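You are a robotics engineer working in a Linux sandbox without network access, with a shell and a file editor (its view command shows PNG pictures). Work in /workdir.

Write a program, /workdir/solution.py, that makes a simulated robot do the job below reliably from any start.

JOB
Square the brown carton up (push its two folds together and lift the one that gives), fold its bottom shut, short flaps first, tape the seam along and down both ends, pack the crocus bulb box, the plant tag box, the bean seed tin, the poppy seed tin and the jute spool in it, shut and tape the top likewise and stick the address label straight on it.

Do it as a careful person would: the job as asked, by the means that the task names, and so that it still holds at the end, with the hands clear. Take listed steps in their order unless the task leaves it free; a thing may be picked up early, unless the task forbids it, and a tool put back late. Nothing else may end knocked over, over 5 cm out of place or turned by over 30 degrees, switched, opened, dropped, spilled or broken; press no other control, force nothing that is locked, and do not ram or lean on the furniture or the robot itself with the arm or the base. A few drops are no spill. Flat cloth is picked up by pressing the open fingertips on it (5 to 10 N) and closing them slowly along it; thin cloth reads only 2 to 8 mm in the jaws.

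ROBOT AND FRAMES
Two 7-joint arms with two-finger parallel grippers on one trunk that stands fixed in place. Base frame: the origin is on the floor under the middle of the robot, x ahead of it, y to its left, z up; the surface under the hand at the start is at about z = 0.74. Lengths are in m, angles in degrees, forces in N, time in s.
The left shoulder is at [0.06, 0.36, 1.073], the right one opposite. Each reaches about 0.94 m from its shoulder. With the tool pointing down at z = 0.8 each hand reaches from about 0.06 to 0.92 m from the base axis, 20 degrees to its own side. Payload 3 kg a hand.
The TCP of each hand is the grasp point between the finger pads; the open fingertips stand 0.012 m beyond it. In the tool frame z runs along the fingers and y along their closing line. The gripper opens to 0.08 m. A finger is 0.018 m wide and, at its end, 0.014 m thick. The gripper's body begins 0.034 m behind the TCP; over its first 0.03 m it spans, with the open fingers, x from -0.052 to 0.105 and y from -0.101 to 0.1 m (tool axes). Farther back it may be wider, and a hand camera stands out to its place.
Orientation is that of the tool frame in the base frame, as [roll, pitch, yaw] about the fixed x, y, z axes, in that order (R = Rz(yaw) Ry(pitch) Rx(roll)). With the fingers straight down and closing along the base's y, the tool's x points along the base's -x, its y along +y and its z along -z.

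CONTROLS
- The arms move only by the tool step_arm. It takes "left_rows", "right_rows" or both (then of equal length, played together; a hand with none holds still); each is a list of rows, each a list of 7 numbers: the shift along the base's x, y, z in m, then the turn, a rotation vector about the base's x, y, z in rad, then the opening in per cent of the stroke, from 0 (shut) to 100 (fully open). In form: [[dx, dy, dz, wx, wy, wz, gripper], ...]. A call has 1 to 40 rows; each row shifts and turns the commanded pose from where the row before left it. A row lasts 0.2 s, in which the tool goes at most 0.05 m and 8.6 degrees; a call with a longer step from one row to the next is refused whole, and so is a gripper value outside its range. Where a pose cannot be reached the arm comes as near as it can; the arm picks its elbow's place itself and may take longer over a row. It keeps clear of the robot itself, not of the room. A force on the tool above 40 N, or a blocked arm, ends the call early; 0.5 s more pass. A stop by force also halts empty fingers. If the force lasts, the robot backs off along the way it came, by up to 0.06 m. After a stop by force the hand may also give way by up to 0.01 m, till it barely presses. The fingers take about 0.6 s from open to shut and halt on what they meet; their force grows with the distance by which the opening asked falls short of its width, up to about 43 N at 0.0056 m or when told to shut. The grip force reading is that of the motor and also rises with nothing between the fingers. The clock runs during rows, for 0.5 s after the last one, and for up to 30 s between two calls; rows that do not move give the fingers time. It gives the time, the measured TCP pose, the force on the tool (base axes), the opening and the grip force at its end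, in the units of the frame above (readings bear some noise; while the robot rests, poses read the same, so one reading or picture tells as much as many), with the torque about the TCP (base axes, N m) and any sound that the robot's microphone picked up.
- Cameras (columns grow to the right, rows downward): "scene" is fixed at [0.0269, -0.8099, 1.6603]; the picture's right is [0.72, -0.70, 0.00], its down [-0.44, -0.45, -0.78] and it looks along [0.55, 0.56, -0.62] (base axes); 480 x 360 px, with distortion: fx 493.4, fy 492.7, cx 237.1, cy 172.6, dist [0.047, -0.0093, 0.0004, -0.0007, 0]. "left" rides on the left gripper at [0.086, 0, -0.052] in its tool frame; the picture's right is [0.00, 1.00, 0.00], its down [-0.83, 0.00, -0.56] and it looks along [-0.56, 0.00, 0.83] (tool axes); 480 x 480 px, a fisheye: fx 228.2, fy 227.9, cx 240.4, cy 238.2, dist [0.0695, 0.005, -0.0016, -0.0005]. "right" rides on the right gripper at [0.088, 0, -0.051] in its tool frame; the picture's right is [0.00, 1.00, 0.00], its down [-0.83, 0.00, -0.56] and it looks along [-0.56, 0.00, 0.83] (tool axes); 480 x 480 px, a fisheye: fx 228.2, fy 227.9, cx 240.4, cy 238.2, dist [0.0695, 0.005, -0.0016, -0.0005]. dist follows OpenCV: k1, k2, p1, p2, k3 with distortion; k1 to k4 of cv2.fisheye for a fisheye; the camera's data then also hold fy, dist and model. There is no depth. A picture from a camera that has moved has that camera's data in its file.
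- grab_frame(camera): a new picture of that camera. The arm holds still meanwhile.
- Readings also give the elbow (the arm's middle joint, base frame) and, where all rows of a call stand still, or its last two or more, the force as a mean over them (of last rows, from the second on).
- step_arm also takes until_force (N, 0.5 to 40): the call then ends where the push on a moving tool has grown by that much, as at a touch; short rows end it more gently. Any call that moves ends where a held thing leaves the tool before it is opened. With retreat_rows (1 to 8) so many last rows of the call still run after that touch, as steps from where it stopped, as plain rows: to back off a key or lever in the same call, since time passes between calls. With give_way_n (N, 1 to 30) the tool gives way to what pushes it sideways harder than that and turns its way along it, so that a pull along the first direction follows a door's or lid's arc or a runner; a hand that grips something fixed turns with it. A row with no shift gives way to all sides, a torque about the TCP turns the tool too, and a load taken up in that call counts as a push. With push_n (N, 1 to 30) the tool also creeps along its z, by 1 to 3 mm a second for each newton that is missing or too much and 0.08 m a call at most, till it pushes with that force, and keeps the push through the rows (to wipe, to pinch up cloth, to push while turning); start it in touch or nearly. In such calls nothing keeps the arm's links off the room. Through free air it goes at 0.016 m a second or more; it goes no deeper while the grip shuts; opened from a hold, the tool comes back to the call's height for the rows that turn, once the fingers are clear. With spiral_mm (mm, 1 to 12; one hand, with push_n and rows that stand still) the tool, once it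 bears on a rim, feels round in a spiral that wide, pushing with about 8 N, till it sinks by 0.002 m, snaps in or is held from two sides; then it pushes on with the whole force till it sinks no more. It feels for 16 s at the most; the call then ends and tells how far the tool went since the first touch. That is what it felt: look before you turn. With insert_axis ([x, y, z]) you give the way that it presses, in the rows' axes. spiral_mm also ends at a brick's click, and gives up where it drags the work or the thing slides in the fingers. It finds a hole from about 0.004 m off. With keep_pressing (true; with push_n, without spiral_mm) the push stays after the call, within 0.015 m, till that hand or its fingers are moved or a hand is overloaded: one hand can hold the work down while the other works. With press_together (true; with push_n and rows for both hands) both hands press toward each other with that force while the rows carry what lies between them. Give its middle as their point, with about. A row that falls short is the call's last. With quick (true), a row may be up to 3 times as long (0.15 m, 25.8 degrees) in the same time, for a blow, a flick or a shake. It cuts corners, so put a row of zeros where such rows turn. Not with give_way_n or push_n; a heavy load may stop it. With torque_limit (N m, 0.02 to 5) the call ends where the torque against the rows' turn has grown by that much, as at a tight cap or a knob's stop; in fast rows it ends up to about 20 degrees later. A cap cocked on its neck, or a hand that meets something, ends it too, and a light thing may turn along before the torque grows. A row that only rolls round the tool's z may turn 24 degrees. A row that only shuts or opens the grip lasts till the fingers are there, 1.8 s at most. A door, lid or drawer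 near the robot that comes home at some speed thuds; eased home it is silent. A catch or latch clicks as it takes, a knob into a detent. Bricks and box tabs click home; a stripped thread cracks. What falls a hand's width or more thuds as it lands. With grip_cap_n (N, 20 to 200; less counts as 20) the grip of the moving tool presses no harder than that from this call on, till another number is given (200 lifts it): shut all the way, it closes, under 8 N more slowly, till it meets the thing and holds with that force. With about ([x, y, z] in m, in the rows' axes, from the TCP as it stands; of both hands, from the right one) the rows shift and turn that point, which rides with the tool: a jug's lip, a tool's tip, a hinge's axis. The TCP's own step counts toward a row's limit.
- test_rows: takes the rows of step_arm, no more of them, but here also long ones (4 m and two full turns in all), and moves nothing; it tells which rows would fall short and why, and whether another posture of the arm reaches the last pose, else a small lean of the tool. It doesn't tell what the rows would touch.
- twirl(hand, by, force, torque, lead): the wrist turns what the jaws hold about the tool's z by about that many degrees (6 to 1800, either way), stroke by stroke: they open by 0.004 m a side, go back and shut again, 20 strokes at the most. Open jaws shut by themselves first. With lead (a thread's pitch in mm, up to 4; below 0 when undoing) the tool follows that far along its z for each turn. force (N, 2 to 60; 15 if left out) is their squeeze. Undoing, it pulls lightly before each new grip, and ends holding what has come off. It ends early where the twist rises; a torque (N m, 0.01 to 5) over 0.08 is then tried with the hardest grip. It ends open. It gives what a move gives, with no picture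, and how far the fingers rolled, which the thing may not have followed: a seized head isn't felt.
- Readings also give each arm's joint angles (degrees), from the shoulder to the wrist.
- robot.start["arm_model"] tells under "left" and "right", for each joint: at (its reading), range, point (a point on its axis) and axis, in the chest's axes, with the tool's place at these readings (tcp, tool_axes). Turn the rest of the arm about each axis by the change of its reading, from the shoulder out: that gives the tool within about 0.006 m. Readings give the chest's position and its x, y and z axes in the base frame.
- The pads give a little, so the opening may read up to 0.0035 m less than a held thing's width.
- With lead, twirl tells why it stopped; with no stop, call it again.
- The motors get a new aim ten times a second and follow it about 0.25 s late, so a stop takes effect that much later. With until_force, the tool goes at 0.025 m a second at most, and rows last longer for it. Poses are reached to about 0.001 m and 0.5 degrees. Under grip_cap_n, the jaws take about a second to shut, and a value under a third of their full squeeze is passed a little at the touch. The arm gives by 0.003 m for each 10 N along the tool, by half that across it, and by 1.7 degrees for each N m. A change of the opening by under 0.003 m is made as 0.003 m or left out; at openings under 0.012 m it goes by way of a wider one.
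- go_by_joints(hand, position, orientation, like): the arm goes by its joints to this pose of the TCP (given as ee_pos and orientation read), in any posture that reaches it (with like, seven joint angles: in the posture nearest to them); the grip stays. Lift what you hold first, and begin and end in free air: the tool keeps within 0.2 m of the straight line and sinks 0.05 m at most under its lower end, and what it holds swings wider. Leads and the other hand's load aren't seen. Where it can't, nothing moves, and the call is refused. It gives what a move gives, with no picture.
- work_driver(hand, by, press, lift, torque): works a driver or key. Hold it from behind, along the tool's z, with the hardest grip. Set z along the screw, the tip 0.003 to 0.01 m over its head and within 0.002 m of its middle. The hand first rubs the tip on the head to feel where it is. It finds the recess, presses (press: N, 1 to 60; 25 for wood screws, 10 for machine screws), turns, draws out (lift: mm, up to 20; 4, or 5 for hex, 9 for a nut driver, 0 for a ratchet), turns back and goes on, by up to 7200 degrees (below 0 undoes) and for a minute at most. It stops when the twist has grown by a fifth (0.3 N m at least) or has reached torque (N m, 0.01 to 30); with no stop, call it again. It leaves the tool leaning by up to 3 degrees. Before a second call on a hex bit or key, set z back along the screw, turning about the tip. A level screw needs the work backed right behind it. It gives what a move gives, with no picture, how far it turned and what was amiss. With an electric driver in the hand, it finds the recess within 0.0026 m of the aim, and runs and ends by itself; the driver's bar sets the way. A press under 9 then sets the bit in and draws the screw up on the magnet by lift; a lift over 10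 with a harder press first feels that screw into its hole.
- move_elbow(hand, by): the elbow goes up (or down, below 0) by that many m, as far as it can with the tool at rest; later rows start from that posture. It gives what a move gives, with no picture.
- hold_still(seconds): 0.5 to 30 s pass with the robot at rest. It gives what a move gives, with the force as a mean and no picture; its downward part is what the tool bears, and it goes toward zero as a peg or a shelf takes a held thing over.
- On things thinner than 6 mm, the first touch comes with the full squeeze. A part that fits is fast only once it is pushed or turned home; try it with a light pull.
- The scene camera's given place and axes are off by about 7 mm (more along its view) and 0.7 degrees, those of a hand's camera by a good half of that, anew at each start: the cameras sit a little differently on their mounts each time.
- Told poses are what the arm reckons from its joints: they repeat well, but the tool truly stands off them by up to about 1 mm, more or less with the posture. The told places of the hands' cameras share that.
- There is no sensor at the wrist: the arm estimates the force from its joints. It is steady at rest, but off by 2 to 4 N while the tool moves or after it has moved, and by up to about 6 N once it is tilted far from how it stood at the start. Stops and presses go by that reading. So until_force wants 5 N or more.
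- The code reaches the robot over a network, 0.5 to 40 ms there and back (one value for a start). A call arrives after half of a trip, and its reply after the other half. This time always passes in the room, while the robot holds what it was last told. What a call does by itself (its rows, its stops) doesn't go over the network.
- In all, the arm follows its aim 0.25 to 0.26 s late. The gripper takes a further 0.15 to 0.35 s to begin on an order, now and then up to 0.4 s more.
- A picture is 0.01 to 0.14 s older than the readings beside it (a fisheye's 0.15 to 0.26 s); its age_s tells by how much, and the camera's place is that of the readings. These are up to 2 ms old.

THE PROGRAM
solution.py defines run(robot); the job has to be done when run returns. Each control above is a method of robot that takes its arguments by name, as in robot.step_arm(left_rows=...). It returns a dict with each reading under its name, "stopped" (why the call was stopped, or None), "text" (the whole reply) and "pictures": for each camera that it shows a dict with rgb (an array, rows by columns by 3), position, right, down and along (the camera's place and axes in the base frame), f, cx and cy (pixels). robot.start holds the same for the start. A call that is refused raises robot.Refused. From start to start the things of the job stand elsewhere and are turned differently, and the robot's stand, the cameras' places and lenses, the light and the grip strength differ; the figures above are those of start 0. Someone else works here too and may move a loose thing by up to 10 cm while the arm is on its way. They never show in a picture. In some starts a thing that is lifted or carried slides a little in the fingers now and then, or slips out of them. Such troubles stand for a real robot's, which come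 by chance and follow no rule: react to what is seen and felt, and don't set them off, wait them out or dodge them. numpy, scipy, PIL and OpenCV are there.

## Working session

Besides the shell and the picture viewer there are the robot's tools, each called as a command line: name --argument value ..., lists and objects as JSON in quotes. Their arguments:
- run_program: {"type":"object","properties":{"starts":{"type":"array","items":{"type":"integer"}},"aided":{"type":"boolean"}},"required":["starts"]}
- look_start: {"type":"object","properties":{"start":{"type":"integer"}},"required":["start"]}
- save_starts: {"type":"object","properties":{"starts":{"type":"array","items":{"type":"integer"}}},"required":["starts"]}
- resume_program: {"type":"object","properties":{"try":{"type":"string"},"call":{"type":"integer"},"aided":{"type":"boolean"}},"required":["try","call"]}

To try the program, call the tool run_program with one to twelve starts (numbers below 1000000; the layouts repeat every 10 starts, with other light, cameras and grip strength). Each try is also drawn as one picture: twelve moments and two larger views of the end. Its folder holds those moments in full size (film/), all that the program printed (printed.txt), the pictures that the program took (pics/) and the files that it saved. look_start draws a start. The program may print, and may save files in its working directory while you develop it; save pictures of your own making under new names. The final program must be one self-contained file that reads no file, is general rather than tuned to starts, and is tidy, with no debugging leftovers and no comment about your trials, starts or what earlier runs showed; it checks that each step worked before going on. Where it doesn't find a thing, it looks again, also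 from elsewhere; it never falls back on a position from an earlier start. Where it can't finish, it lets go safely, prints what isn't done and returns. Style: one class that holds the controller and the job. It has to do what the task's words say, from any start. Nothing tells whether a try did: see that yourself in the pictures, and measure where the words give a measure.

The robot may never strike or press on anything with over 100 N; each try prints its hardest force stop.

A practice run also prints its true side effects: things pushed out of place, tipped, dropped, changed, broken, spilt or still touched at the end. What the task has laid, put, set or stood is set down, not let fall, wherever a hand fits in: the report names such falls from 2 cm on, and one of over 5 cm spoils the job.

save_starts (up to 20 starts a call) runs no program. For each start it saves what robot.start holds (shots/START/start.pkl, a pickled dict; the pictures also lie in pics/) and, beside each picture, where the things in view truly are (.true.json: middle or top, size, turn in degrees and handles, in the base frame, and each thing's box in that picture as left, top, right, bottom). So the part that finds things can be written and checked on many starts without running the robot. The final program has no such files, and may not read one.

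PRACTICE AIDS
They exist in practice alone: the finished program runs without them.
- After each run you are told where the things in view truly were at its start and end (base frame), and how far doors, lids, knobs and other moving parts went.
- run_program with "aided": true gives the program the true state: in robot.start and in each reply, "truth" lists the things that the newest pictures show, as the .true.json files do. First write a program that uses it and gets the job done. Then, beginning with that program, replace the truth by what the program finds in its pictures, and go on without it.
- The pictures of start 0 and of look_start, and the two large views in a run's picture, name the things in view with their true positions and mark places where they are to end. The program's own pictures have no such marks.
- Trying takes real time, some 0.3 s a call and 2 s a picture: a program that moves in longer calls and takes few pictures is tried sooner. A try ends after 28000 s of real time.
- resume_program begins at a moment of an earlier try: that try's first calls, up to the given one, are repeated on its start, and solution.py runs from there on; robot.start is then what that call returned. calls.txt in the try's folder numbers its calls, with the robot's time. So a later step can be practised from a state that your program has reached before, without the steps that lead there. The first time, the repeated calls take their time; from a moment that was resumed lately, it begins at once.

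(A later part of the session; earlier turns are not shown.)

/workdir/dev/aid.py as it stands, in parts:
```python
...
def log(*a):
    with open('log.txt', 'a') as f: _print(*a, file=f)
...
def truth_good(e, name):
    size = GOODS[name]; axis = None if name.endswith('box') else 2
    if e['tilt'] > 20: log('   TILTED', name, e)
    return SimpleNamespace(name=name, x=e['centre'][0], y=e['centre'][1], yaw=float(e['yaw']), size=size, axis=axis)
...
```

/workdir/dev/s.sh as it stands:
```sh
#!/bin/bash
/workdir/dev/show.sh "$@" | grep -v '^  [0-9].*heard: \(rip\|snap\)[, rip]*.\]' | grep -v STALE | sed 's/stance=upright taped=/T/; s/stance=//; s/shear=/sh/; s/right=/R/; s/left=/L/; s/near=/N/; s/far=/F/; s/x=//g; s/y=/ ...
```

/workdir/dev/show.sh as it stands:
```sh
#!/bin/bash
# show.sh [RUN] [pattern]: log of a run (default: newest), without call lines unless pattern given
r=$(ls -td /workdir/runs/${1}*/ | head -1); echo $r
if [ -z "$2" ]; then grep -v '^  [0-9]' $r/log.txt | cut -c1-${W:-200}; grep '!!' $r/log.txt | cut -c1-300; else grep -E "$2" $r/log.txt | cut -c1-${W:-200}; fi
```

run_program --starts '[10,12,13,14,15,16,17,18,19]' --aided true

```text
start 10: the program ran to its end; ended at 638 s after 322 calls; force stops 0; side effects: none; picture: runs/073_start10/film.png
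truly, at the start (base frame, m): brown carton middle [0.654, -0.068, 0.742], turned -94.0 degrees; crocus bulb box middle [0.714, 0.325, 0.76], turned -13.0 degrees; brown carton inside top [0.61, -0.065, 0.818], turned -94.0 degrees; plant tag box middle [0.835, 0.181, 0.752], turned -32.0 degrees; bean seed tin middle [0.621, 0.165, 0.756], turned -88.0 degrees; poppy seed tin middle [0.894, 0.074, 0.754], turned -84.0 degrees; jute spool middle [0.742, 0.123, 0.76], turned 45.0 degrees; address label middle [0.91, -0.312, 0.815], turned -73.0 degrees; brown carton back wall middle [0.643, -0.218, 0.751], turned to 178.0 degrees (shut 90.0, open 0.0); brown carton right wall middle [0.64, -0.253, 0.744], turned to 2.0 degrees (shut 90.0, open 0.0); brown carton back top flap middle [0.731, -0.224, 0.751], turned to 0.0 degrees (shut 90.0, open 0.0); brown carton back bottom flap middle [0.554, -0.211, 0.751], turned to 0.0 degrees (shut 90.0, open 0.0); brown carton right top flap middle [0.725, -0.259, 0.744], turned to -0.0 degrees (shut 90.0, open 0.0); brown carton right bottom flap middle [0.555, -0.246, 0.744], turned to -0.0 degrees (shut 90.0, open 0.0); brown carton left wall middle [0.657, -0.033, 0.748], turned to 2.0 degrees (shut 90.0, open 0.0); brown carton front top flap middle [0.743, -0.075, 0.742], turned to 0.0 degrees (shut 90.0, open 0.0)
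truly, at the end (base frame, m): brown carton middle [0.618, -0.367, 0.792], turned 162.0 degrees; crocus bulb box middle [0.651, -0.26, 0.764], turned -109.0 degrees; brown carton inside top [0.642, -0.294, 0.748], turned 162.0 degrees; plant tag box middle [0.649, -0.267, 0.796], turned -107.0 degrees; bean seed tin middle [0.582, -0.275, 0.763], turned 71.0 degrees; poppy seed tin middle [0.825, -0.058, 0.754], turned -156.0 degrees; jute spool middle [0.628, -0.337, 0.764], turned -63.0 degrees; address label middle [0.91, -0.312, 0.815], turned -73.0 degrees; brown carton left top flap middle [0.746, -0.327, 0.877], turned to 0.1 degrees (shut 90.0, open 0.0); brown carton front top flap middle [0.607, -0.4, 0.859], turned to -65.6 degrees (shut 90.0, open 0.0); brown carton right top flap middle [0.533, -0.259, 0.877], turned to 0.6 degrees (shut 90.0, open 0.0); brown carton back top flap middle [0.672, -0.186, 0.859], turned to -64.5 degrees (shut 90.0, open 0.0); brown carton left wall middle [0.746, -0.327, 0.792], turned to 88.3 degrees (shut 90.0, open 0.0); brown carton back wall middle [0.661, -0.219, 0.792], turned to 91.7 degrees (shut 90.0, open 0.0); brown carton right wall middle [0.533, -0.258, 0.792], turned to 88.3 degrees (shut 90.0, open 0.0); brown carton front bottom flap middle [0.63, -0.33, 0.742], turned to 90.2 degrees (shut 90.0, open 0.0)
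truly, parts that move: brown carton back wall turns from 90 (shut) to 0 (open) degrees: 178 at the start, 46.6 to 178 on the way, 91.7 at the end; brown carton right wall turns from 90 (shut) to 0 (open) degrees: 2 at the start, 2 to 133.4 on the way, 88.3 at the end; brown carton back top flap turns from 90 (shut) to 0 (open) degrees: 0 at the start, -72.5 to 11.4 on the way, -64.5 at the end; brown carton back bottom flap turns from 90 (shut) to 0 (open) degrees: 0 at the start, -62.2 to 90.4 on the way, 90.3 at the end; brown carton right top flap turns from 90 (shut) to 0 (open) degrees: -0 at the start, -0 to 0.7 on the way, 0.6 at the end; brown carton right bottom flap turns from 90 (shut) to 0 (open) degrees: -0 at the start, -0 to 145.5 on the way, 90 at the end; brown carton left wall turns from 90 (shut) to 0 (open) degrees: 2 at the start, 2 to 133.4 on the way, 88.3 at the end; brown carton front top flap turns from 90 (shut) to 0 (open) degrees: 0 at the start, -74.5 to 10.2 on the way, -65.6 at the end
tape 2 7 2 1 48
croc left left 0
plan left left 1
bean left near 0
jute left right 0
popp left None 5
popp left far 0
a move ended early (stopped in row 6 (left hand): the held thing left the tool; the commanded pose is now the measured one)
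popp left far 0
a move ended early (stopped in row 5 (left hand): the held thing left the tool; the commanded pose is now the measured one)

start 12: the program ran to its end; ended at 424 s after 209 calls; force stops 0; side effects: none; picture: runs/073_start12/film.png
truly, at the start (base frame, m): brown carton middle [0.645, -0.111, 0.742], turned -72.0 degrees; crocus bulb box middle [0.615, 0.17, 0.76], turned 87.0 degrees; brown carton inside top [0.603, -0.124, 0.818], turned -72.0 degrees; plant tag box middle [0.596, 0.262, 0.752], turned -13.0 degrees; bean seed tin middle [0.651, 0.075, 0.756], turned -45.0 degrees; poppy seed tin middle [0.698, 0.336, 0.754], turned -123.0 degrees; jute spool middle [0.859, -0.169, 0.76], turned -98.0 degrees; address label middle [0.876, -0.299, 0.815], turned -107.0 degrees; brown carton back bottom flap middle [0.607, -0.281, 0.751], turned to 0.0 degrees (shut 90.0, open 0.0); brown carton back wall middle [0.691, -0.253, 0.751], turned to 178.0 degrees (shut 90.0, open 0.0); brown carton front bottom flap middle [0.561, -0.138, 0.742], turned to 0.0 degrees (shut 90.0, open 0.0); brown carton left bottom flap middle [0.554, -0.103, 0.748], turned to 0.0 degrees (shut 90.0, open 0.0); brown carton left wall middle [0.634, -0.077, 0.748], turned to 2.0 degrees (shut 90.0, open 0.0); brown carton back top flap middle [0.776, -0.226, 0.751], turned to 0.0 degrees (shut 90.0, open 0.0); brown carton left top flap middle [0.715, -0.051, 0.748], turned to 0.0 degrees (shut 90.0, open 0.0); brown carton front top flap middle [0.73, -0.083, 0.742], turned to 0.0 degrees (shut 90.0, open 0.0)
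truly, at the end (base frame, m): brown carton middle [0.619, -0.212, 0.792], turned 163.0 degrees; crocus bulb box middle [0.615, 0.17, 0.76], turned 87.0 degrees; brown carton inside top [0.641, -0.138, 0.748], turned 163.0 degrees; plant tag box middle [0.596, 0.262, 0.752], turned -13.0 degrees; bean seed tin middle [0.651, 0.075, 0.756], turned -45.0 degrees; poppy seed tin middle [0.698, 0.336, 0.754], turned -123.0 degrees; jute spool middle [0.859, -0.169, 0.76], turned -98.0 degrees; address label middle [0.876, -0.299, 0.815], turned -107.0 degrees; brown carton back top flap middle [0.67, -0.03, 0.859], turned to -66.1 degrees (shut 90.0, open 0.0); brown carton right top flap middle [0.532, -0.105, 0.877], turned to 0.5 degrees (shut 90.0, open 0.0); brown carton back wall middle [0.66, -0.064, 0.792], turned to 91.6 degrees (shut 90.0, open 0.0); brown carton left top flap middle [0.746, -0.17, 0.877], turned to 0.0 degrees (shut 90.0, open 0.0); brown carton right wall middle [0.532, -0.105, 0.792], turned to 88.4 degrees (shut 90.0, open 0.0); brown carton back bottom flap middle [0.649, -0.1, 0.742], turned to 90.3 degrees (shut 90.0, open 0.0); brown carton right bottom flap middle [0.569, -0.115, 0.746], turned to 90.0 degrees (shut 90.0, open 0.0); brown carton front top flap middle [0.609, -0.245, 0.859], turned to -65.2 degrees (shut 90.0, open 0.0)
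truly, parts that move: brown carton back bottom flap turns from 90 (shut) to 0 (open) degrees: 0 at the start, -61.7 to 90.4 on the way, 90.3 at the end; brown carton back wall turns from 90 (shut) to 0 (open) degrees: 178 at the start, 46.6 to 178 on the way, 91.6 at the end; brown carton front bottom flap turns from 90 (shut) to 0 (open) degrees: 0 at the start, -61.5 to 90.4 on the way, 90.3 at the end; brown carton left bottom flap turns from 90 (shut) to 0 (open) degrees: 0 at the start, 0 to 151.3 on the way, 90.3 at the end; brown carton left wall turns from 90 (shut) to 0 (open) degrees: 2 at the start, 2 to 133.4 on the way, 88.4 at the end; brown carton back top flap turns from 90 (shut) to 0 (open) degrees: 0 at the start, -66.1 to 11.5 on the way, -66.1 at the end; brown carton left top flap turns from 90 (shut) to 0 (open) degrees: 0 at the start, 0 to 0 on the way, 0 at the end; brown carton front top flap turns from 90 (shut) to 0 (open) degrees: 0 at the start, -65.2 to 10.8 on the way, -65.2 at the end
tape 2 8 1 1 48
a move ended early (out of reach)
a move ended early (out of reach)

start 13: the program ran to its end; ended at 614 s after 317 calls; force stops 0; side effects: none; picture: runs/073_start13/film.png
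truly, at the start (base frame, m): crocus bulb box middle [0.592, 0.159, 0.76], turned -44.0 degrees; brown carton inside top [0.656, -0.053, 0.818], turned -112.0 degrees; plant tag box middle [0.734, 0.127, 0.752], turned 37.0 degrees; bean seed tin middle [0.632, 0.267, 0.756], turned -31.0 degrees; poppy seed tin middle [0.78, 0.295, 0.754], turned -22.0 degrees; jute spool middle [0.895, -0.13, 0.76], turned 25.0 degrees; address label middle [0.931, -0.277, 0.815], turned -93.0 degrees; brown carton back wall middle [0.64, -0.208, 0.751], turned to 178.0 degrees (shut 90.0, open 0.0); brown carton back top flap middle [0.723, -0.242, 0.751], turned to 0.0 degrees (shut 90.0, open 0.0); brown carton back bottom flap middle [0.558, -0.175, 0.751], turned to 0.0 degrees (shut 90.0, open 0.0); brown carton front top flap middle [0.779, -0.103, 0.742], turned to 0.0 degrees (shut 90.0, open 0.0); brown carton left wall middle [0.71, -0.037, 0.748], turned to 2.0 degrees (shut 90.0, open 0.0); brown carton front bottom flap middle [0.615, -0.036, 0.742], turned to 0.0 degrees (shut 90.0, open 0.0); brown carton left top flap middle [0.789, -0.069, 0.748], turned to 0.0 degrees (shut 90.0, open 0.0); brown carton left bottom flap middle [0.632, -0.005, 0.748], turned to 0.0 degrees (shut 90.0, open 0.0); green tape gun middle [0.734, -0.47, 0.769], turned -1.0 degrees
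truly, at the end (base frame, m): brown carton middle [0.62, -0.125, 0.792], turned 163.0 degrees; crocus bulb box middle [0.65, -0.018, 0.764], turned -107.0 degrees; brown carton inside top [0.642, -0.051, 0.748], turned 163.0 degrees; plant tag box middle [0.65, -0.026, 0.796], turned -107.0 degrees; bean seed tin middle [0.58, -0.034, 0.763], turned 132.0 degrees; poppy seed tin middle [0.705, -0.071, 0.761], turned -39.0 degrees; jute spool middle [0.895, -0.13, 0.76], turned 25.0 degrees; address label middle [0.931, -0.277, 0.815], turned -93.0 degrees; brown carton back top flap middle [0.671, 0.056, 0.859], turned to -65.5 degrees (shut 90.0, open 0.0); green tape gun middle [0.735, -0.471, 0.769], turned -1.0 degrees; brown carton right top flap middle [0.534, -0.019, 0.877], turned to 0.9 degrees (shut 90.0, open 0.0); brown carton back wall middle [0.661, 0.023, 0.792], turned to 91.2 degrees (shut 90.0, open 0.0); brown carton left top flap middle [0.749, -0.083, 0.877], turned to -1.3 degrees (shut 90.0, open 0.0); brown carton right wall middle [0.533, -0.019, 0.792], turned to 88.8 degrees (shut 90.0, open 0.0); brown carton front top flap middle [0.61, -0.158, 0.859], turned to -65.4 degrees (shut 90.0, open 0.0); brown carton back bottom flap middle [0.65, -0.013, 0.742], turned to 90.2 degrees (shut 90.0, open 0.0)
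truly, parts that move: brown carton back wall turns from 90 (shut) to 0 (open) degrees: 178 at the start, 45.8 to 178 on the way, 91.2 at the end; brown carton back top flap turns from 90 (shut) to 0 (open) degrees: 0 at the start, -72.3 to 10.9 on the way, -65.5 at the end; brown carton back bottom flap turns from 90 (shut) to 0 (open) degrees: 0 at the start, -62.2 to 90.4 on the way, 90.2 at the end; brown carton front top flap turns from 90 (shut) to 0 (open) degrees: 0 at the start, -73.1 to 10.8 on the way, -65.4 at the end; brown carton left wall turns from 90 (shut) to 0 (open) degrees: 2 at the start, 2 to 134.2 on the way, 88.8 at the end; brown carton front bottom flap turns from 90 (shut) to 0 (open) degrees: 0 at the start, -61.6 to 90.4 on the way, 90.2 at the end; brown carton left top flap turns from 90 (shut) to 0 (open) degrees: 0 at the start, -4.7 to 0.6 on the way, -1.3 at the end; brown carton left bottom flap turns from 90 (shut) to 0 (open) degrees: 0 at the start, 0 to 149.9 on the way, 89.9 at the end
tape 2 7 2 1 48
croc left left 0
plan left left 0
bean left near 0
popp left far 0
jute right None 5
a hand met something on its way
jute right None 5
a hand met something on its way
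jute right None 5
a hand met something on its way

start 14: the program ran to its end; ended at 45 s after 57 calls; force stops 0; side effects: none; picture: runs/073_start14/film.png
truly, at the start (base frame, m): brown carton middle [0.744, -0.136, 0.742], turned -94.0 degrees; crocus bulb box middle [0.707, 0.041, 0.76], turned 19.0 degrees; brown carton inside top [0.699, -0.133, 0.818], turned -94.0 degrees; plant tag box middle [0.678, 0.152, 0.752], turned -76.0 degrees; bean seed tin middle [0.766, 0.197, 0.756], turned -2.0 degrees; poppy seed tin middle [0.799, 0.102, 0.754], turned 127.0 degrees; jute spool middle [0.936, -0.211, 0.76], turned -64.0 degrees; address label middle [0.919, -0.361, 0.815], turned -93.0 degrees; brown carton back bottom flap middle [0.645, -0.28, 0.751], turned to 0.0 degrees (shut 90.0, open 0.0); brown carton back wall middle [0.734, -0.286, 0.751], turned to 178.0 degrees (shut 90.0, open 0.0); brown carton front bottom flap middle [0.655, -0.13, 0.742], turned to 0.0 degrees (shut 90.0, open 0.0); brown carton left bottom flap middle [0.661, -0.095, 0.748], turned to 0.0 degrees (shut 90.0, open 0.0); brown carton back top flap middle [0.822, -0.292, 0.751], turned to 0.0 degrees (shut 90.0, open 0.0); brown carton left wall middle [0.746, -0.101, 0.748], turned to 2.0 degrees (shut 90.0, open 0.0); green tape gun middle [0.748, -0.545, 0.769], turned 13.0 degrees; brown carton front top flap middle [0.832, -0.142, 0.742], turned to 0.0 degrees (shut 90.0, open 0.0)
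truly, at the end (base frame, m): brown carton middle [0.744, -0.136, 0.742], turned -94.0 degrees; crocus bulb box middle [0.707, 0.041, 0.76], turned 19.0 degrees; brown carton inside top [0.699, -0.133, 0.818], turned -94.0 degrees; plant tag box middle [0.678, 0.152, 0.752], turned -76.0 degrees; bean seed tin middle [0.766, 0.197, 0.756], turned -2.0 degrees; poppy seed tin middle [0.799, 0.102, 0.754], turned 127.0 degrees; jute spool middle [0.936, -0.211, 0.76], turned -64.0 degrees; address label middle [0.919, -0.361, 0.815], turned -93.0 degrees; brown carton left wall middle [0.746, -0.101, 0.748], turned to 2.0 degrees (shut 90.0, open 0.0); brown carton left bottom flap middle [0.661, -0.095, 0.748], turned to 0.0 degrees (shut 90.0, open 0.0); brown carton back wall middle [0.734, -0.286, 0.751], turned to 178.0 degrees (shut 90.0, open 0.0); brown carton left top flap middle [0.831, -0.107, 0.748], turned to 0.0 degrees (shut 90.0, open 0.0); brown carton front bottom flap middle [0.655, -0.13, 0.742], turned to 0.0 degrees (shut 90.0, open 0.0); brown carton back bottom flap middle [0.645, -0.28, 0.751], turned to 0.0 degrees (shut 90.0, open 0.0); brown carton back top flap middle [0.822, -0.292, 0.751], turned to 0.0 degrees (shut 90.0, open 0.0); brown carton front top flap middle [0.832, -0.142, 0.742], turned to 0.0 degrees (shut 90.0, open 0.0)
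truly, parts that move: brown carton back bottom flap turns from 90 (shut) to 0 (open) degrees: 0 at the start, 0 to 0 on the way, 0 at the end; brown carton back wall turns from 90 (shut) to 0 (open) degrees: 178 at the start, 178 to 178 on the way, 178 at the end; brown carton front bottom flap turns from 90 (shut) to 0 (open) degrees: 0 at the start, 0 to 0 on the way, 0 at the end; brown carton left bottom flap turns from 90 (shut) to 0 (open) degrees: 0 at the start, 0 to 0 on the way, 0 at the end; brown carton back top flap turns from 90 (shut) to 0 (open) degrees: 0 at the start, 0 to 0 on the way, 0 at the end; brown carton left wall turns from 90 (shut) to 0 (open) degrees: 2 at the start, 2 to 2 on the way, 2 at the end; brown carton front top flap turns from 90 (shut) to 0 (open) degrees: 0 at the start, 0 to 0 on the way, 0 at the end; brown carton left top flap turns from 90 (shut) to 0 (open) degrees: 0 at the start, 0 to 0 on the way, 0 at the end
a move ended early (out of reach)
a move ended early (out of reach)
a move ended early (out of reach)

start 15: the program ran to its end; ended at 406 s after 177 calls; force stops 0; side effects: none; picture: runs/073_start15/film.png
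truly, at the start (base frame, m): brown carton middle [0.635, -0.119, 0.742], turned -66.0 degrees; crocus bulb box middle [0.643, 0.08, 0.76], turned -179.0 degrees; brown carton inside top [0.594, -0.138, 0.818], turned -66.0 degrees; plant tag box middle [0.828, -0.049, 0.752], turned -72.0 degrees; bean seed tin middle [0.626, 0.33, 0.756], turned -91.0 degrees; poppy seed tin middle [0.715, 0.177, 0.754], turned 58.0 degrees; jute spool middle [0.775, 0.098, 0.76], turned -141.0 degrees; address label middle [0.947, -0.299, 0.815], turned -102.0 degrees; brown carton back bottom flap middle [0.615, -0.292, 0.751], turned to 0.0 degrees (shut 90.0, open 0.0); brown carton front bottom flap middle [0.554, -0.155, 0.742], turned to 0.0 degrees (shut 90.0, open 0.0); brown carton left bottom flap middle [0.543, -0.122, 0.748], turned to 0.0 degrees (shut 90.0, open 0.0); brown carton back wall middle [0.696, -0.257, 0.751], turned to 178.0 degrees (shut 90.0, open 0.0); brown carton left wall middle [0.621, -0.087, 0.748], turned to 2.0 degrees (shut 90.0, open 0.0); brown carton left top flap middle [0.699, -0.053, 0.748], turned to 0.0 degrees (shut 90.0, open 0.0); brown carton back top flap middle [0.777, -0.221, 0.751], turned to 0.0 degrees (shut 90.0, open 0.0); brown carton front top flap middle [0.716, -0.083, 0.742], turned to 0.0 degrees (shut 90.0, open 0.0)
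truly, at the end (base frame, m): brown carton middle [0.786, -0.283, 0.853], turned 74.0 degrees; crocus bulb box middle [0.643, 0.08, 0.76], turned -179.0 degrees; plant tag box middle [0.828, -0.049, 0.752], turned -72.0 degrees; bean seed tin middle [0.626, 0.33, 0.756], turned -91.0 degrees; poppy seed tin middle [0.715, 0.177, 0.754], turned 58.0 degrees; jute spool middle [0.775, 0.098, 0.76], turned -141.0 degrees; address label middle [0.947, -0.299, 0.815], turned -102.0 degrees; brown carton left top flap middle [0.725, -0.188, 0.965], turned to 0.0 degrees (shut 90.0, open 0.0); brown carton left wall middle [0.807, -0.212, 0.965], turned to 88.2 degrees (shut 90.0, open 0.0); brown carton front top flap middle [0.701, -0.257, 0.853], turned to 1.3 degrees (shut 90.0, open 0.0); brown carton back top flap middle [0.744, -0.111, 0.854], turned to 1.3 degrees (shut 90.0, open 0.0); brown carton back wall middle [0.829, -0.135, 0.854], turned to 91.8 degrees (shut 90.0, open 0.0); brown carton front bottom flap middle [0.866, -0.274, 0.854], turned to 52.5 degrees (shut 90.0, open 0.0); brown carton back bottom flap middle [0.892, -0.185, 0.853], turned to 52.5 degrees (shut 90.0, open 0.0); brown carton right top flap middle [0.727, -0.182, 0.743], turned to 1.2 degrees (shut 90.0, open 0.0); brown carton right wall middle [0.809, -0.206, 0.742], turned to 88.2 degrees (shut 90.0, open 0.0)
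truly, parts that move: brown carton back bottom flap turns from 90 (shut) to 0 (open) degrees: 0 at the start, -61.6 to 90.7 on the way, 52.5 at the end; brown carton front bottom flap turns from 90 (shut) to 0 (open) degrees: 0 at the start, -61.7 to 90.5 on the way, 52.5 at the end; brown carton left bottom flap turns from 90 (shut) to 0 (open) degrees: 0 at the start, 0 to 156.6 on the way, 92.9 at the end; brown carton back wall turns from 90 (shut) to 0 (open) degrees: 178 at the start, 47 to 178 on the way, 91.8 at the end; brown carton left wall turns from 90 (shut) to 0 (open) degrees: 2 at the start, 2 to 133 on the way, 88.2 at the end; brown carton left top flap turns from 90 (shut) to 0 (open) degrees: 0 at the start, 0 to 0 on the way, 0 at the end; brown carton back top flap turns from 90 (shut) to 0 (open) degrees: 0 at the start, 0 to 11.6 on the way, 1.3 at the end; brown carton front top flap turns from 90 (shut) to 0 (open) degrees: 0 at the start, 0 to 11.4 on the way, 1.3 at the end
tape 0 0 0 0 63

start 16: the program ran to its end; ended at 699 s after 348 calls; force stops 0; side effects: none; picture: runs/073_start16/film.png
truly, at the start (base frame, m): brown carton middle [0.626, -0.173, 0.742], turned -84.0 degrees; crocus bulb box middle [0.869, -0.008, 0.76], turned -49.0 degrees; brown carton inside top [0.582, -0.178, 0.818], turned -84.0 degrees; plant tag box middle [0.745, 0.189, 0.752], turned 18.0 degrees; bean seed tin middle [0.597, 0.163, 0.756], turned 68.0 degrees; poppy seed tin middle [0.841, 0.138, 0.754], turned 164.0 degrees; jute spool middle [0.836, -0.171, 0.76], turned 46.0 degrees; address label middle [0.922, -0.396, 0.815], turned -90.0 degrees; brown carton back bottom flap middle [0.554, -0.332, 0.751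], turned to 0.0 degrees (shut 90.0, open 0.0); brown carton back wall middle [0.642, -0.322, 0.751], turned to 178.0 degrees (shut 90.0, open 0.0); brown carton back top flap middle [0.731, -0.312, 0.751], turned to 0.0 degrees (shut 90.0, open 0.0); brown carton front bottom flap middle [0.538, -0.183, 0.742], turned to 0.0 degrees (shut 90.0, open 0.0); brown carton left bottom flap middle [0.538, -0.147, 0.748], turned to 0.0 degrees (shut 90.0, open 0.0); brown carton left wall middle [0.622, -0.138, 0.748], turned to 2.0 degrees (shut 90.0, open 0.0); brown carton left top flap middle [0.707, -0.129, 0.748], turned to 0.0 degrees (shut 90.0, open 0.0); brown carton front top flap middle [0.714, -0.163, 0.742], turned to 0.0 degrees (shut 90.0, open 0.0)
truly, at the end (base frame, m): brown carton middle [0.625, -0.331, 0.792], turned 166.0 degrees; crocus bulb box middle [0.746, 0.15, 0.76], turned -25.0 degrees; brown carton inside top [0.644, -0.256, 0.748], turned 166.0 degrees; plant tag box middle [0.648, -0.229, 0.756], turned -104.0 degrees; bean seed tin middle [0.581, -0.24, 0.763], turned -129.0 degrees; poppy seed tin middle [0.698, -0.269, 0.761], turned 150.0 degrees; jute spool middle [0.629, -0.304, 0.764], turned 116.0 degrees; address label middle [0.922, -0.396, 0.815], turned -90.0 degrees; brown carton front top flap middle [0.617, -0.364, 0.859], turned to -65.4 degrees (shut 90.0, open 0.0); brown carton back top flap middle [0.665, -0.146, 0.859], turned to -65.6 degrees (shut 90.0, open 0.0); brown carton left top flap middle [0.75, -0.282, 0.877], turned to 0.6 degrees (shut 90.0, open 0.0); brown carton right top flap middle [0.533, -0.229, 0.877], turned to 0.8 degrees (shut 90.0, open 0.0); brown carton back wall middle [0.657, -0.18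, 0.792], turned to 91.9 degrees (shut 90.0, open 0.0); brown carton left wall middle [0.75, -0.282, 0.792], turned to 88.1 degrees (shut 90.0, open 0.0); brown carton right wall middle [0.532, -0.229, 0.792], turned to 88.1 degrees (shut 90.0, open 0.0); brown carton front bottom flap middle [0.634, -0.294, 0.742], turned to 90.2 degrees (shut 90.0, open 0.0)
truly, parts that move: brown carton back bottom flap turns from 90 (shut) to 0 (open) degrees: 0 at the start, -61.9 to 90.4 on the way, 90.2 at the end; brown carton back wall turns from 90 (shut) to 0 (open) degrees: 178 at the start, 46.5 to 178 on the way, 91.9 at the end; brown carton back top flap turns from 90 (shut) to 0 (open) degrees: 0 at the start, -88.1 to 11.9 on the way, -65.6 at the end; brown carton front bottom flap turns from 90 (shut) to 0 (open) degrees: 0 at the start, -60.8 to 90.4 on the way, 90.2 at the end; brown carton left bottom flap turns from 90 (shut) to 0 (open) degrees: 0 at the start, 0 to 154.2 on the way, 89.9 at the end; brown carton left wall turns from 90 (shut) to 0 (open) degrees: 2 at the start, 2 to 133.5 on the way, 88.1 at the end; brown carton left top flap turns from 90 (shut) to 0 (open) degrees: 0 at the start, 0 to 0.7 on the way, 0.6 at the end; brown carton front top flap turns from 90 (shut) to 0 (open) degrees: 0 at the start, -74.3 to 10.5 on the way, -65.4 at the end
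tape 2 7 1 1 53
plan left left 0
bean left near 0
popp left far 1
jute right None 4
jute right right 0
croc right None 12
a move ended early (out of reach)
croc right None 10
a move ended early (out of reach)
croc left None 9

start 17: the program ran to its end; ended at 637 s after 338 calls; force stops 0; side effects: none; picture: runs/073_start17/film.png
truly, at the start (base frame, m): brown carton middle [0.621, -0.095, 0.742], turned -82.0 degrees; crocus bulb box middle [0.828, 0.226, 0.76], turned -88.0 degrees; brown carton inside top [0.577, -0.101, 0.818], turned -82.0 degrees; plant tag box middle [0.606, 0.366, 0.752], turned 104.0 degrees; bean seed tin middle [0.665, 0.198, 0.756], turned -24.0 degrees; poppy seed tin middle [0.735, 0.117, 0.754], turned -90.0 degrees; jute spool middle [0.892, -0.155, 0.76], turned 35.0 degrees; address label middle [0.935, -0.281, 0.815], turned -84.0 degrees; carton leaflet middle [1.002, 0.156, 0.873], turned -91.0 degrees; brown carton left top flap middle [0.7, -0.049, 0.748], turned to 0.0 degrees (shut 90.0, open 0.0); brown carton left wall middle [0.616, -0.06, 0.748], turned to 2.0 degrees (shut 90.0, open 0.0)
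truly, at the end (base frame, m): brown carton middle [0.62, -0.171, 0.792], turned 163.0 degrees; crocus bulb box middle [0.654, -0.054, 0.764], turned 162.0 degrees; brown carton inside top [0.643, -0.098, 0.748], turned 163.0 degrees; plant tag box middle [0.649, -0.071, 0.796], turned 72.0 degrees; bean seed tin middle [0.585, -0.082, 0.763], turned 139.0 degrees; poppy seed tin middle [0.695, -0.116, 0.769], turned 170.0 degrees; jute spool middle [0.892, -0.155, 0.76], turned 35.0 degrees; address label middle [0.935, -0.281, 0.815], turned -84.0 degrees; green tape gun middle [0.754, -0.499, 0.769], turned 6.0 degrees; brown carton back top flap middle [0.673, 0.01, 0.859], turned to -65.9 degrees (shut 90.0, open 0.0); brown carton front top flap middle [0.609, -0.204, 0.859], turned to -65.3 degrees (shut 90.0, open 0.0); brown carton right top flap middle [0.535, -0.064, 0.877], turned to 0.8 degrees (shut 90.0, open 0.0); brown carton back wall middle [0.663, -0.023, 0.792], turned to 91.3 degrees (shut 90.0, open 0.0); brown carton right wall middle [0.535, -0.064, 0.792], turned to 88.7 degrees (shut 90.0, open 0.0); brown carton left top flap middle [0.749, -0.131, 0.877], turned to -1.2 degrees (shut 90.0, open 0.0); carton leaflet middle [1.002, 0.156, 0.873], turned -91.0 degrees
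truly, parts that move: brown carton left top flap turns from 90 (shut) to 0 (open) degrees: 0 at the start, -3.9 to 0.3 on the way, -1.2 at the end; brown carton left wall turns from 90 (shut) to 0 (open) degrees: 2 at the start, 2 to 134.1 on the way, 88.7 at the end; brown carton right wall turns from 90 (shut) to 0 (open) degrees: 2 at the start, 2 to 134.1 on the way, 88.7 at the end; brown carton back wall turns from 90 (shut) to 0 (open) degrees: 178 at the start, 45.9 to 178 on the way, 91.3 at the end; brown carton right bottom flap turns from 90 (shut) to 0 (open) degrees: -0 at the start, -0 to 145.8 on the way, 89.9 at the end; brown carton back bottom flap turns from 90 (shut) to 0 (open) degrees: 0 at the start, -62 to 90.4 on the way, 90.2 at the end; brown carton back top flap turns from 90 (shut) to 0 (open) degrees: 0 at the start, -72.2 to 10.5 on the way, -65.9 at the end; brown carton left bottom flap turns from 90 (shut) to 0 (open) degrees: 0 at the start, 0 to 151.5 on the way, 89.9 at the end
tape 1 8 1 1 53
croc left left 3
plan left left 0
bean left near 0
popp left far 0
a move ended early (stopped in row 5 (left hand): the held thing left the tool; the commanded pose is now the measured one)
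popp left far 0
jute right None 6
a hand met something on its way
jute right None 6
a hand met something on its way
jute right None 6
a hand met something on its way

start 18: the program ran to its end; ended at 904 s after 431 calls; force stops 1, the hardest at 40 N; side effects: none; picture: runs/073_start18/film.png
truly, at the start (base frame, m): brown carton middle [0.744, -0.077, 0.742], turned -83.0 degrees; crocus bulb box middle [0.64, 0.165, 0.76], turned 43.0 degrees; brown carton inside top [0.699, -0.083, 0.818], turned -83.0 degrees; plant tag box middle [0.777, 0.121, 0.752], turned -81.0 degrees; bean seed tin middle [0.897, 0.138, 0.756], turned 4.0 degrees; poppy seed tin middle [0.793, 0.271, 0.754], turned -57.0 degrees; jute spool middle [0.58, 0.055, 0.76], turned 91.0 degrees; address label middle [0.955, -0.297, 0.815], turned -117.0 degrees; brown carton back bottom flap middle [0.674, -0.237, 0.751], turned to 0.0 degrees (shut 90.0, open 0.0); brown carton back wall middle [0.762, -0.226, 0.751], turned to 178.0 degrees (shut 90.0, open 0.0); brown carton front bottom flap middle [0.655, -0.088, 0.742], turned to 0.0 degrees (shut 90.0, open 0.0); brown carton back top flap middle [0.85, -0.215, 0.751], turned to 0.0 degrees (shut 90.0, open 0.0); brown carton left bottom flap middle [0.655, -0.053, 0.748], turned to 0.0 degrees (shut 90.0, open 0.0); brown carton left wall middle [0.739, -0.043, 0.748], turned to 2.0 degrees (shut 90.0, open 0.0); brown carton front top flap middle [0.832, -0.067, 0.742], turned to 0.0 degrees (shut 90.0, open 0.0); brown carton left top flap middle [0.824, -0.032, 0.748], turned to 0.0 degrees (shut 90.0, open 0.0)
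truly, at the end (base frame, m): brown carton middle [0.61, -0.178, 0.792], turned 161.0 degrees; address label middle [0.633, -0.103, 0.845], turned -109.0 degrees; brown carton front top flap middle [0.623, -0.142, 0.843], turned to 90.3 degrees (shut 90.0, open 0.0); brown carton back top flap middle [0.648, -0.069, 0.843], turned to 90.3 degrees (shut 90.0, open 0.0); brown carton left top flap middle [0.705, -0.13, 0.839], turned to 90.0 degrees (shut 90.0, open 0.0); brown carton right top flap middle [0.566, -0.081, 0.839], turned to 90.0 degrees (shut 90.0, open 0.0); brown carton back wall middle [0.661, -0.033, 0.792], turned to 90.2 degrees (shut 90.0, open 0.0); brown carton left wall middle [0.741, -0.143, 0.792], turned to 89.8 degrees (shut 90.0, open 0.0); brown carton right wall middle [0.53, -0.069, 0.792], turned to 89.8 degrees (shut 90.0, open 0.0); label feeder middle [0.98, -0.308, 0.777], turned -117.0 degrees; green tape gun middle [0.843, -0.489, 0.769], turned -8.0 degrees
truly, parts that move: brown carton back bottom flap turns from 90 (shut) to 0 (open) degrees: 0 at the start, -61.6 to 90.4 on the way, 90 at the end; brown carton back wall turns from 90 (shut) to 0 (open) degrees: 178 at the start, 45.3 to 178 on the way, 90.2 at the end; brown carton front bottom flap turns from 90 (shut) to 0 (open) degrees: 0 at the start, -61.8 to 90.4 on the way, 90 at the end; brown carton back top flap turns from 90 (shut) to 0 (open) degrees: 0 at the start, -72.8 to 90.3 on the way, 90.3 at the end; brown carton left bottom flap turns from 90 (shut) to 0 (open) degrees: 0 at the start, 0 to 149.6 on the way, 89.7 at the end; brown carton left wall turns from 90 (shut) to 0 (open) degrees: 2 at the start, 2 to 134.7 on the way, 89.8 at the end;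 brown carton front top flap turns from 90 (shut) to 0 (open) degrees: 0 at the start, -75.1 to 90.3 on the way, 90.3 at the end; brown carton left top flap turns from 90 (shut) to 0 (open) degrees: 0 at the start, 0 to 140.9 on the way, 90 at the end
tape 2 8 1 1 48
croc left left 0
plan left left 0
popp left near 0
bean left None 5
bean left far 0
jute right right 0
tape 2 7 1 4 48
a move ended early (stopped in row 5 (right hand): the force on the tool passed its limit at 40 N (the readings are from after the stop); the commanded pose is now the measured one)

start 19: the program ran to its end; ended at 428 s after 200 calls; force stops 1, the hardest at 40 N; side effects: none; picture: runs/073_start19/film.png
truly, at the start (base frame, m): brown carton middle [0.728, 0.07, 0.742], turned -106.0 degrees; crocus bulb box middle [0.93, 0.217, 0.76], turned 172.0 degrees; brown carton inside top [0.685, 0.082, 0.818], turned -106.0 degrees; plant tag box middle [0.613, 0.383, 0.752], turned 63.0 degrees; bean seed tin middle [0.562, 0.209, 0.756], turned 5.0 degrees; poppy seed tin middle [0.842, 0.354, 0.754], turned -168.0 degrees; jute spool middle [0.721, 0.302, 0.76], turned -94.0 degrees; address label middle [0.903, -0.228, 0.815], turned -92.0 degrees; brown carton right bottom flap middle [0.597, -0.085, 0.744], turned to -0.0 degrees (shut 90.0, open 0.0); brown carton back bottom flap middle [0.603, -0.05, 0.751], turned to 0.0 degrees (shut 90.0, open 0.0); brown carton back wall middle [0.688, -0.074, 0.751], turned to 178.0 degrees (shut 90.0, open 0.0); brown carton left bottom flap middle [0.656, 0.127, 0.748], turned to 0.0 degrees (shut 90.0, open 0.0); brown carton front bottom flap middle [0.643, 0.094, 0.742], turned to 0.0 degrees (shut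 90.0, open 0.0); brown carton back top flap middle [0.774, -0.098, 0.751], turned to 0.0 degrees (shut 90.0, open 0.0); brown carton left wall middle [0.738, 0.104, 0.748], turned to 2.0 degrees (shut 90.0, open 0.0)
truly, at the end (base frame, m): brown carton middle [0.738, -0.25, 0.853], turned 74.0 degrees; crocus bulb box middle [0.93, 0.217, 0.76], turned 172.0 degrees; plant tag box middle [0.613, 0.383, 0.752], turned 63.0 degrees; bean seed tin middle [0.562, 0.209, 0.756], turned 5.0 degrees; poppy seed tin middle [0.842, 0.354, 0.754], turned -168.0 degrees; jute spool middle [0.721, 0.302, 0.76], turned -94.0 degrees; address label middle [0.903, -0.228, 0.815], turned -92.0 degrees; brown carton left top flap middle [0.677, -0.156, 0.965], turned to 0.2 degrees (shut 90.0, open 0.0); brown carton left wall middle [0.759, -0.18, 0.965], turned to 88.4 degrees (shut 90.0, open 0.0); brown carton front top flap middle [0.653, -0.225, 0.853], turned to 1.5 degrees (shut 90.0, open 0.0); brown carton back top flap middle [0.696, -0.079, 0.854], turned to 1.5 degrees (shut 90.0, open 0.0); brown carton left bottom flap middle [0.804, -0.193, 0.927], turned to 90.0 degrees (shut 90.0, open 0.0); brown carton back wall middle [0.781, -0.103, 0.854], turned to 91.6 degrees (shut 90.0, open 0.0); brown carton front bottom flap middle [0.816, -0.24, 0.854], turned to 55.7 degrees (shut 90.0, open 0.0); brown carton back bottom flap middle [0.843, -0.153, 0.853], turned to 52.9 degrees (shut 90.0, open 0.0); brown carton right top flap middle [0.679, -0.15, 0.742], turned to 0.6 degrees (shut 90.0, open 0.0)
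truly, parts that move: brown carton right bottom flap turns from 90 (shut) to 0 (open) degrees: -0 at the start, -0 to 152.6 on the way, 90.4 at the end; brown carton back bottom flap turns from 90 (shut) to 0 (open) degrees: 0 at the start, -62 to 90.6 on the way, 52.9 at the end; brown carton back wall turns from 90 (shut) to 0 (open) degrees: 178 at the start, 46.4 to 178 on the way, 91.6 at the end; brown carton left bottom flap turns from 90 (shut) to 0 (open) degrees: 0 at the start, 0 to 151.6 on the way, 90 at the end; brown carton front bottom flap turns from 90 (shut) to 0 (open) degrees: 0 at the start, -61.1 to 90.4 on the way, 55.7 at the end; brown carton back top flap turns from 90 (shut) to 0 (open) degrees: 0 at the start, 0 to 11.4 on the way, 1.5 at the end; brown carton left wall turns from 90 (shut) to 0 (open) degrees: 2 at the start, 2 to 133.6 on the way, 88.4 at the end; brown carton left top flap turns from 90 (shut) to 0 (open) degrees: 0 at the start, 0 to 0.2 on the way, 0.2 at the end
a move ended early (stopped in row 10 (left hand): the force on the tool passed its limit at 40 N (the readings are from after the stop); the commanded pose is now the measured one)
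tape 0 0 0 0 63
```

```bash
cd /workdir; cat > dev/b.sh <<'EOF'
#!/bin/bash
# b.sh RUN: digest of a batch
for r in /workdir/runs/${1}_*; do echo "== $(basename $r) $(grep -c ^STEP $r/log.txt) steps; last: $(grep ^STEP $r/log.txt | tail -1); $(tail -1 $r/log.txt | cut -c1-100)"; grep -E '^(MISHAP|EXC|PRINT [^cpbj]|PRINT ca)|TILTED|MOVED|Error|SystemExit' $r/log.txt | cut -c1-${W:-150} | head -${N:-8}; done
EOF
chmod +x dev/b.sh; dev/b.sh 073
```

```text
== 073_start10 19 steps; last: STEP pack_one call 312; END 322
PRINT tape 2 7 2 1 48
PRINT a move ended early (stopped in row 6 (left hand): the held thing left the tool; the commanded pose is now the measured one)
MISHAP [('pack_one', 995), ('move_good', 986), ('put_down', 400), ('hop', 389), ('travel', 370)]
   TILTED poppy seed tin {'name': 'poppy seed tin', 'centre': [0.768, 0.089, 0.762], 'size': [0.044, 0.044, 0.028], 'yaw': -129.0, 'tilt': 87, 'foot_t
   MOVED poppy seed tin 0.031
   TILTED poppy seed tin {'name': 'poppy seed tin', 'centre': [0.768, 0.089, 0.762], 'size': [0.044, 0.044, 0.028], 'yaw': -129.0, 'tilt': 87, 'foot_t
   TILTED poppy seed tin {'name': 'poppy seed tin', 'centre': [0.768, 0.089, 0.762], 'size': [0.044, 0.044, 0.028], 'yaw': -129.0, 'tilt': 87, 'foot_t
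   TILTED poppy seed tin {'name': 'poppy seed tin', 'centre': [0.768, 0.089, 0.762], 'size': [0.044, 0.044, 0.028], 'yaw': -129.0, 'tilt': 87, 'foot_t
== 073_start12 13 steps; last: STEP pack_one call 193; END 209
PRINT tape 2 8 1 1 48
PRINT a move ended early (out of reach)
MISHAP [('pack_one', 995), ('move_good', 970), ('hop', 389), ('travel', 370)]
PRINT a move ended early (out of reach)
MISHAP [('pack_one', 995), ('move_good', 970), ('hop', 389), ('travel', 370), ('move', 322)]
EXC   File "solution.py", line 444, in see_carton
    raise RuntimeError(f"a move ended early ({stopped or 'out of reach'})")
RuntimeError: a move ended early (out of reach)
== 073_start13 19 steps; last: STEP pack_one call 294; END 317
PRINT tape 2 7 2 1 48
PRINT a hand met something on its way
MISHAP [('pack_one', 995), ('move_good', 983)]
PRINT a hand met something on its way
MISHAP [('pack_one', 995), ('move_good', 983)]
PRINT a hand met something on its way
MISHAP [('pack_one', 995), ('move_good', 983)]
== 073_start14 4 steps; last: STEP open_tube call 43; END 57
PRINT a move ended early (out of reach)
MISHAP [('open_tube', 545), ('slide_blank', 516), ('hop', 389), ('travel', 370)]
PRINT a move ended early (out of reach)
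MISHAP [('open_tube', 545), ('slide_blank', 516), ('hop', 389), ('travel', 370), ('move', 322)]
PRINT a move ended early (out of reach)
MISHAP [('open_tube', 545), ('slide_blank', 516), ('hop', 389), ('travel', 370), ('move', 322)]
EXC   File "solution.py", line 1077, in recover
    raise RuntimeError(f"a move ended early ({stopped or 'out of reach'})")
== 073_start15 10 steps; last: STEP tip_upright call 161; END 177
PRINT tape 0 0 0 0 63
EXC   File "solution.py", line 820, in tip_upright
    if e > 0.015: raise SystemExit('carton is not as modelled')
SystemExit: carton is not as modelled
== 073_start16 21 steps; last: STEP pack_one call 332; END 348
PRINT tape 2 7 1 1 53
PRINT a move ended early (out of reach)
MISHAP [('pack_one', 995), ('move_good', 986), ('put_down', 400), ('hop', 389), ('travel', 370)]
   MOVED crocus bulb box 0.004
PRINT a move ended early (out of reach)
MISHAP [('pack_one', 995), ('move_good', 986), ('put_down', 400), ('hop', 389), ('travel', 370)]
== 073_start17 20 steps; last: STEP pack_one call 315; END 338
PRINT tape 1 8 1 1 53
PRINT a move ended early (stopped in row 5 (left hand): the held thing left the tool; the commanded pose is now the measured one)
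MISHAP [('pack_one', 995), ('move_good', 986), ('put_down', 400), ('hop', 389), ('travel', 370)]
   TILTED poppy seed tin {'name': 'poppy seed tin', 'centre': [0.733, 0.099, 0.762], 'size': [0.044, 0.044, 0.028], 'yaw': -115.0, 'tilt': 87, 'foot_t
   MOVED poppy seed tin 0.018
   TILTED poppy seed tin {'name': 'poppy seed tin', 'centre': [0.733, 0.099, 0.762], 'size': [0.044, 0.044, 0.028], 'yaw': -115.0, 'tilt': 87, 'foot_t
   TILTED poppy seed tin {'name': 'poppy seed tin', 'centre': [0.733, 0.099, 0.762], 'size': [0.044, 0.044, 0.028], 'yaw': -115.0, 'tilt': 87, 'foot_t
   TILTED poppy seed tin {'name': 'poppy seed tin', 'centre': [0.733, 0.099, 0.762], 'size': [0.044, 0.044, 0.028], 'yaw': -115.0, 'tilt': 87, 'foot_t
== 073_start18 25 steps; last: STEP stick_label call 394; END 431
PRINT tape 2 8 1 1 48
PRINT tape 2 7 1 4 48
PRINT a move ended early (stopped in row 5 (right hand): the force on the tool passed its limit at 40 N (the readings are from after the stop); the co
MISHAP [('stick_label', 1032), ('take_label', 1012)]
== 073_start19 11 steps; last: STEP tip_upright call 184; END 200
PRINT a move ended early (stopped in row 10 (left hand): the force on the tool passed its limit at 40 N (the readings are from after the stop); the co
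MISHAP [('open_tube', 556)]
PRINT tape 0 0 0 0 63
EXC   File "solution.py", line 820, in tip_upright
    if e > 0.015: raise SystemExit('carton is not as modelled')
SystemExit: carton is not as modelled
```

```bash
cd /workdir
sed -i "s/log('   TILTED', name, e)/log('   TILTED', name, e['centre'], e['yaw'], e['tilt'], e.get('foot_to_top'))/" dev/aid.py
echo --12; W=330 dev/show.sh 073_start12 '^  (19[0-9]|20[0-9]) ' | head -8; echo --14;  W=330 dev/show.sh 073_start14 '^  ([0-9]|1[0-9]) |SURV' | head -9; echo --15; dev/s.sh 073_start15 | sed -n '15,22p'; dev/show.sh 073_start15 FEEL | head -8; echo --19;  dev/s.sh 073_start19 | sed -n '2,12p;24,32p' | cut -c1-130; dev/show.sh 073_start19 FEEL | head -6
```

```text
--12
/workdir/runs/073_start12/
  190 see_all:1184 t413 l [641,220,1060] F[0,-1,1] w80.2 j[-17,10,32,109,-6,62,18] | r [659,-500,1020] F[0,1,-1] w79.8 j[-15,14,2,108,0,58,-13] 
  194 move_good:970 t416 l [640,220,1060] F[0,-1,2] w80.2 j[-17,10,32,109,-6,62,18] | r [621,71,991] F[0,-1,0] w79.8 j[18,35,26,84,-16,65,-28] !! ['right hand out of reach, approached as far as the arm can: row 15 (row 15: the arm would meet the other arm; short by 0.01 m and 1.0 degrees)']
  195 move_good:970 t417 l [640,219,1060] F[1,0,1] w80.2 j[-17,10,32,109,-6,62,18] | r [621,71,991] F[0,0,1] w79.8 j[18,35,26,84,-16,65,-28] !! ['right hand out of reach, approached as far as the arm can: row 1 (row 1: the arm would meet the other arm; short by 0.027 m and 4.0 degrees)']
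  199 withdraw:413 t418 r [621,71,991] F[0,0,0] w79.8 j[18,35,26,84,-16,65,-28] 
  200 withdraw:414 t419 r [620,70,1027] F[-1,-3,-9] w79.8 j[18,33,26,81,-15,70,-28] 
  201 withdraw:415 t420 r [621,69,1039] F[-1,-3,-2] w79.8 j[17,32,26,81,-15,70,-29] 
  202 withdraw:413 t420 l [641,221,1061] F[2,4,4] w80.2 j[-17,10,32,109,-6,62,18] 
--14
/workdir/runs/073_start14/
  1 survey:431 t2 l [620,60,1080] F[0,0,1] w80.1 j[18,15,11,98,-3,68,30] | r [620,-340,1080] F[-2,2,0] w80.1 j[1,2,1,115,0,63,2] 
  4 survey:434 t6 l [660,-21,1080] F[-1,0,0] w80.1 j[16,32,22,74,-12,76,-51] | r [660,-259,1080] F[0,1,-1] w80.1 j[2,10,8,104,-2,66,-79] 
SURVEY x=0.7384 y=-0.2108 yaw=-93.8 shear=2.0 stance=lying taped=False right=0.0 far=0.0 left=0.0 near=0.0 edge 0.515 
  7 slide_blank:516 t8 l [724,-73,1012] F[0,0,1] w80.1 j[28,64,17,27,-15,90,-57] | r [730,-330,990] F[-1,1,-1] w80.1 j[-2,26,5,95,-3,60,-82] !! ['left hand out of reach, approached as far as the arm can: row 6 (row 6: the arm is stretched; short by 0.037 m and 1.0 degrees)']
  11 withdraw:413 t9 r [730,-330,990] F[-1,1,0] w80.1 j[-2,26,5,95,-3,60,-82] 
  12 withdraw:414 t10 r [730,-331,1030] F[-1,1,-2] w80.1 j[-2,24,5,92,-2,64,-82] 
  13 withdraw:415 t11 r [730,-330,1041] F[-1,0,0] w80.1 j[-2,23,5,92,-2,66,-82] 
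  14 withdraw:413 t12 l [724,-73,1012] F[0,0,1] w80.1 j[28,64,17,27,-15,90,-57] 
--15
SEE 0.6391 -0.1601 -38.9 sh88.8 TFalse R-34.1 F92.9 L-34.1 N95.3 res 0.0019  off -1.0 -0.5 0.1
STEP raise_long_flaps call 70
SEE 0.6390 -0.1608 -15.6 sh88.4 TFalse R-1.5 F92.8 L-2.1 N95.2 res 0.0015  off -1.0 -0.8 0.4
STEP fold_long_flaps call 84
SEE 0.6391 -0.1608 -16.3 sh88.6 TFalse R53.3 F92.8 L53.2 N95.2 res 0.0016  off 0.1 0.0 -0.6
STEP tape_seam call 93
SEE gun 0.7882 -0.5035 -15.0 was 0.7882 -0.5035 -15.0
SEE gun 0.7882 -0.5035 -15.0 was 0.7882 -0.5035 -15.0
/workdir/runs/073_start15/
  0 FEEL  [123.7  -1.1 -54.9] give [ 5.2 -0.9] F [ 6.6 -2.6] tq -0.35 FL [-2.2 16. ] []
  0 FEEL  [116.   -0.1   0.4] give [0.2 0.4] F [ 4.1 -1.2] tq 0.13 FL [-1.4 15.2] []
  0 FEEL  [107.2  -0.5   6.7] give [-1.6 -0.3] F [ 3.8 -1.6] tq 0.33 FL [-1.8 15.3] []
  0 FEEL  [37.1 -0.2  7.2] give [-2.1 -0.8] F [ 2.  -2.7] tq 0.38 FL [-1.1 14.7] []
  0 FEEL  [-110.8    0.2    7.2] give [-0.5  2.2] F [3.2 0.7] tq -0.34 FL [-6.4 18.8] []
  0 FEEL  [-132.1   -0.4   -8.7] give [-1.8 -0.7] F [ 2.7 -2.7] tq 0.48 FL [-6.1 18.9] []
  0 FEEL  [-128.3    0.4  -10. ] give [-3. -2.] F [-1.  -1.7] tq 0.83 FL [-5.  18.6] []
--19
STEP survey call 0
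SURVEY 0.7080 -0.0018 -105.6 sh2.0 lying taped=False R0.0 F-0.0 L0.0 N0.0 edge 0.515 
  gun 0.7642 -0.4320 10.0 
  label 0.9030 -0.2280 -2.0
STEP open_tube call 6
SEE 0.6465 -0.1389 -85.4 sh2.0 lying taped=False R0.1 F-0.0 L0.0 N0.2 res 0.0009  off 1.5 1.1 -0.4
PRINT a move ended early (stopped in row 10 (left hand): the force on the tool passed its limit at 40 N (the readings are from aft
MISHAP [('open_tube', 556)]
SEE 0.6500 -0.1665 -85.3 sh2.0 lying taped=False R0.1 F0.1 L0.3 N0.3 res 0.0007  off 3.5 -27.5 0.0
  gun 0.7642 -0.4320 10.0 tilt 0 [0.801, -0.407, 0.769]
  good 0.9300 0.2170 172.0
STEP fold_short_flaps call 83
   laid [[4.1, -4.1, 5.1], [-7.7, 8.5, 13.2]]
SEE 0.6386 -0.1408 -39.4 sh89.5 TFalse R-33.6 F92.8 L-34.3 N92.1 res 0.0020  off -2.0 -0.6 -0.1
STEP raise_long_flaps call 94
SEE 0.6408 -0.1404 -15.9 sh88.6 TFalse R-1.9 F92.6 L-1.8 N92.0 res 0.0015  off 0.8 -0.4 0.1
STEP fold_long_flaps call 108
SEE 0.6402 -0.1404 -15.9 sh88.9 TFalse R53.2 F92.6 L53.2 N92.0 res 0.0015  off -0.5 -0.0 0.1
STEP tape_seam call 117
SEE gun 0.7642 -0.4320 10.0 was 0.7642 -0.4320 10.0
/workdir/runs/073_start19/
  0 FEEL  [123.4  -0.8 -54.8] give [ 4.9 -0.8] F [ 1.4 -1.9] tq -0.53 FL [-2.2 16.6] []
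  0 FEEL  [116.9  -0.1   0.1] give [1.5 0.1] F [-1.2 -0.7] tq 0.16 FL [-1.9 16.5] []
  0 FEEL  [105.4   1.5   6.7] give [-3.  -0.3] F [-3.9 -2.1] tq 0.26 FL [-1.7 16.5] []
  0 FEEL  [37.5  1.   7. ] give [-1.4 -1. ] F [-2.7 -1.5] tq 0.49 FL [-1.  15.8] []
  0 FEEL  [-111.    -0.3    5.9] give [-0.4  0.9] F [-4.4  1.8] tq -0.46 FL [-6.  21.6] []
```

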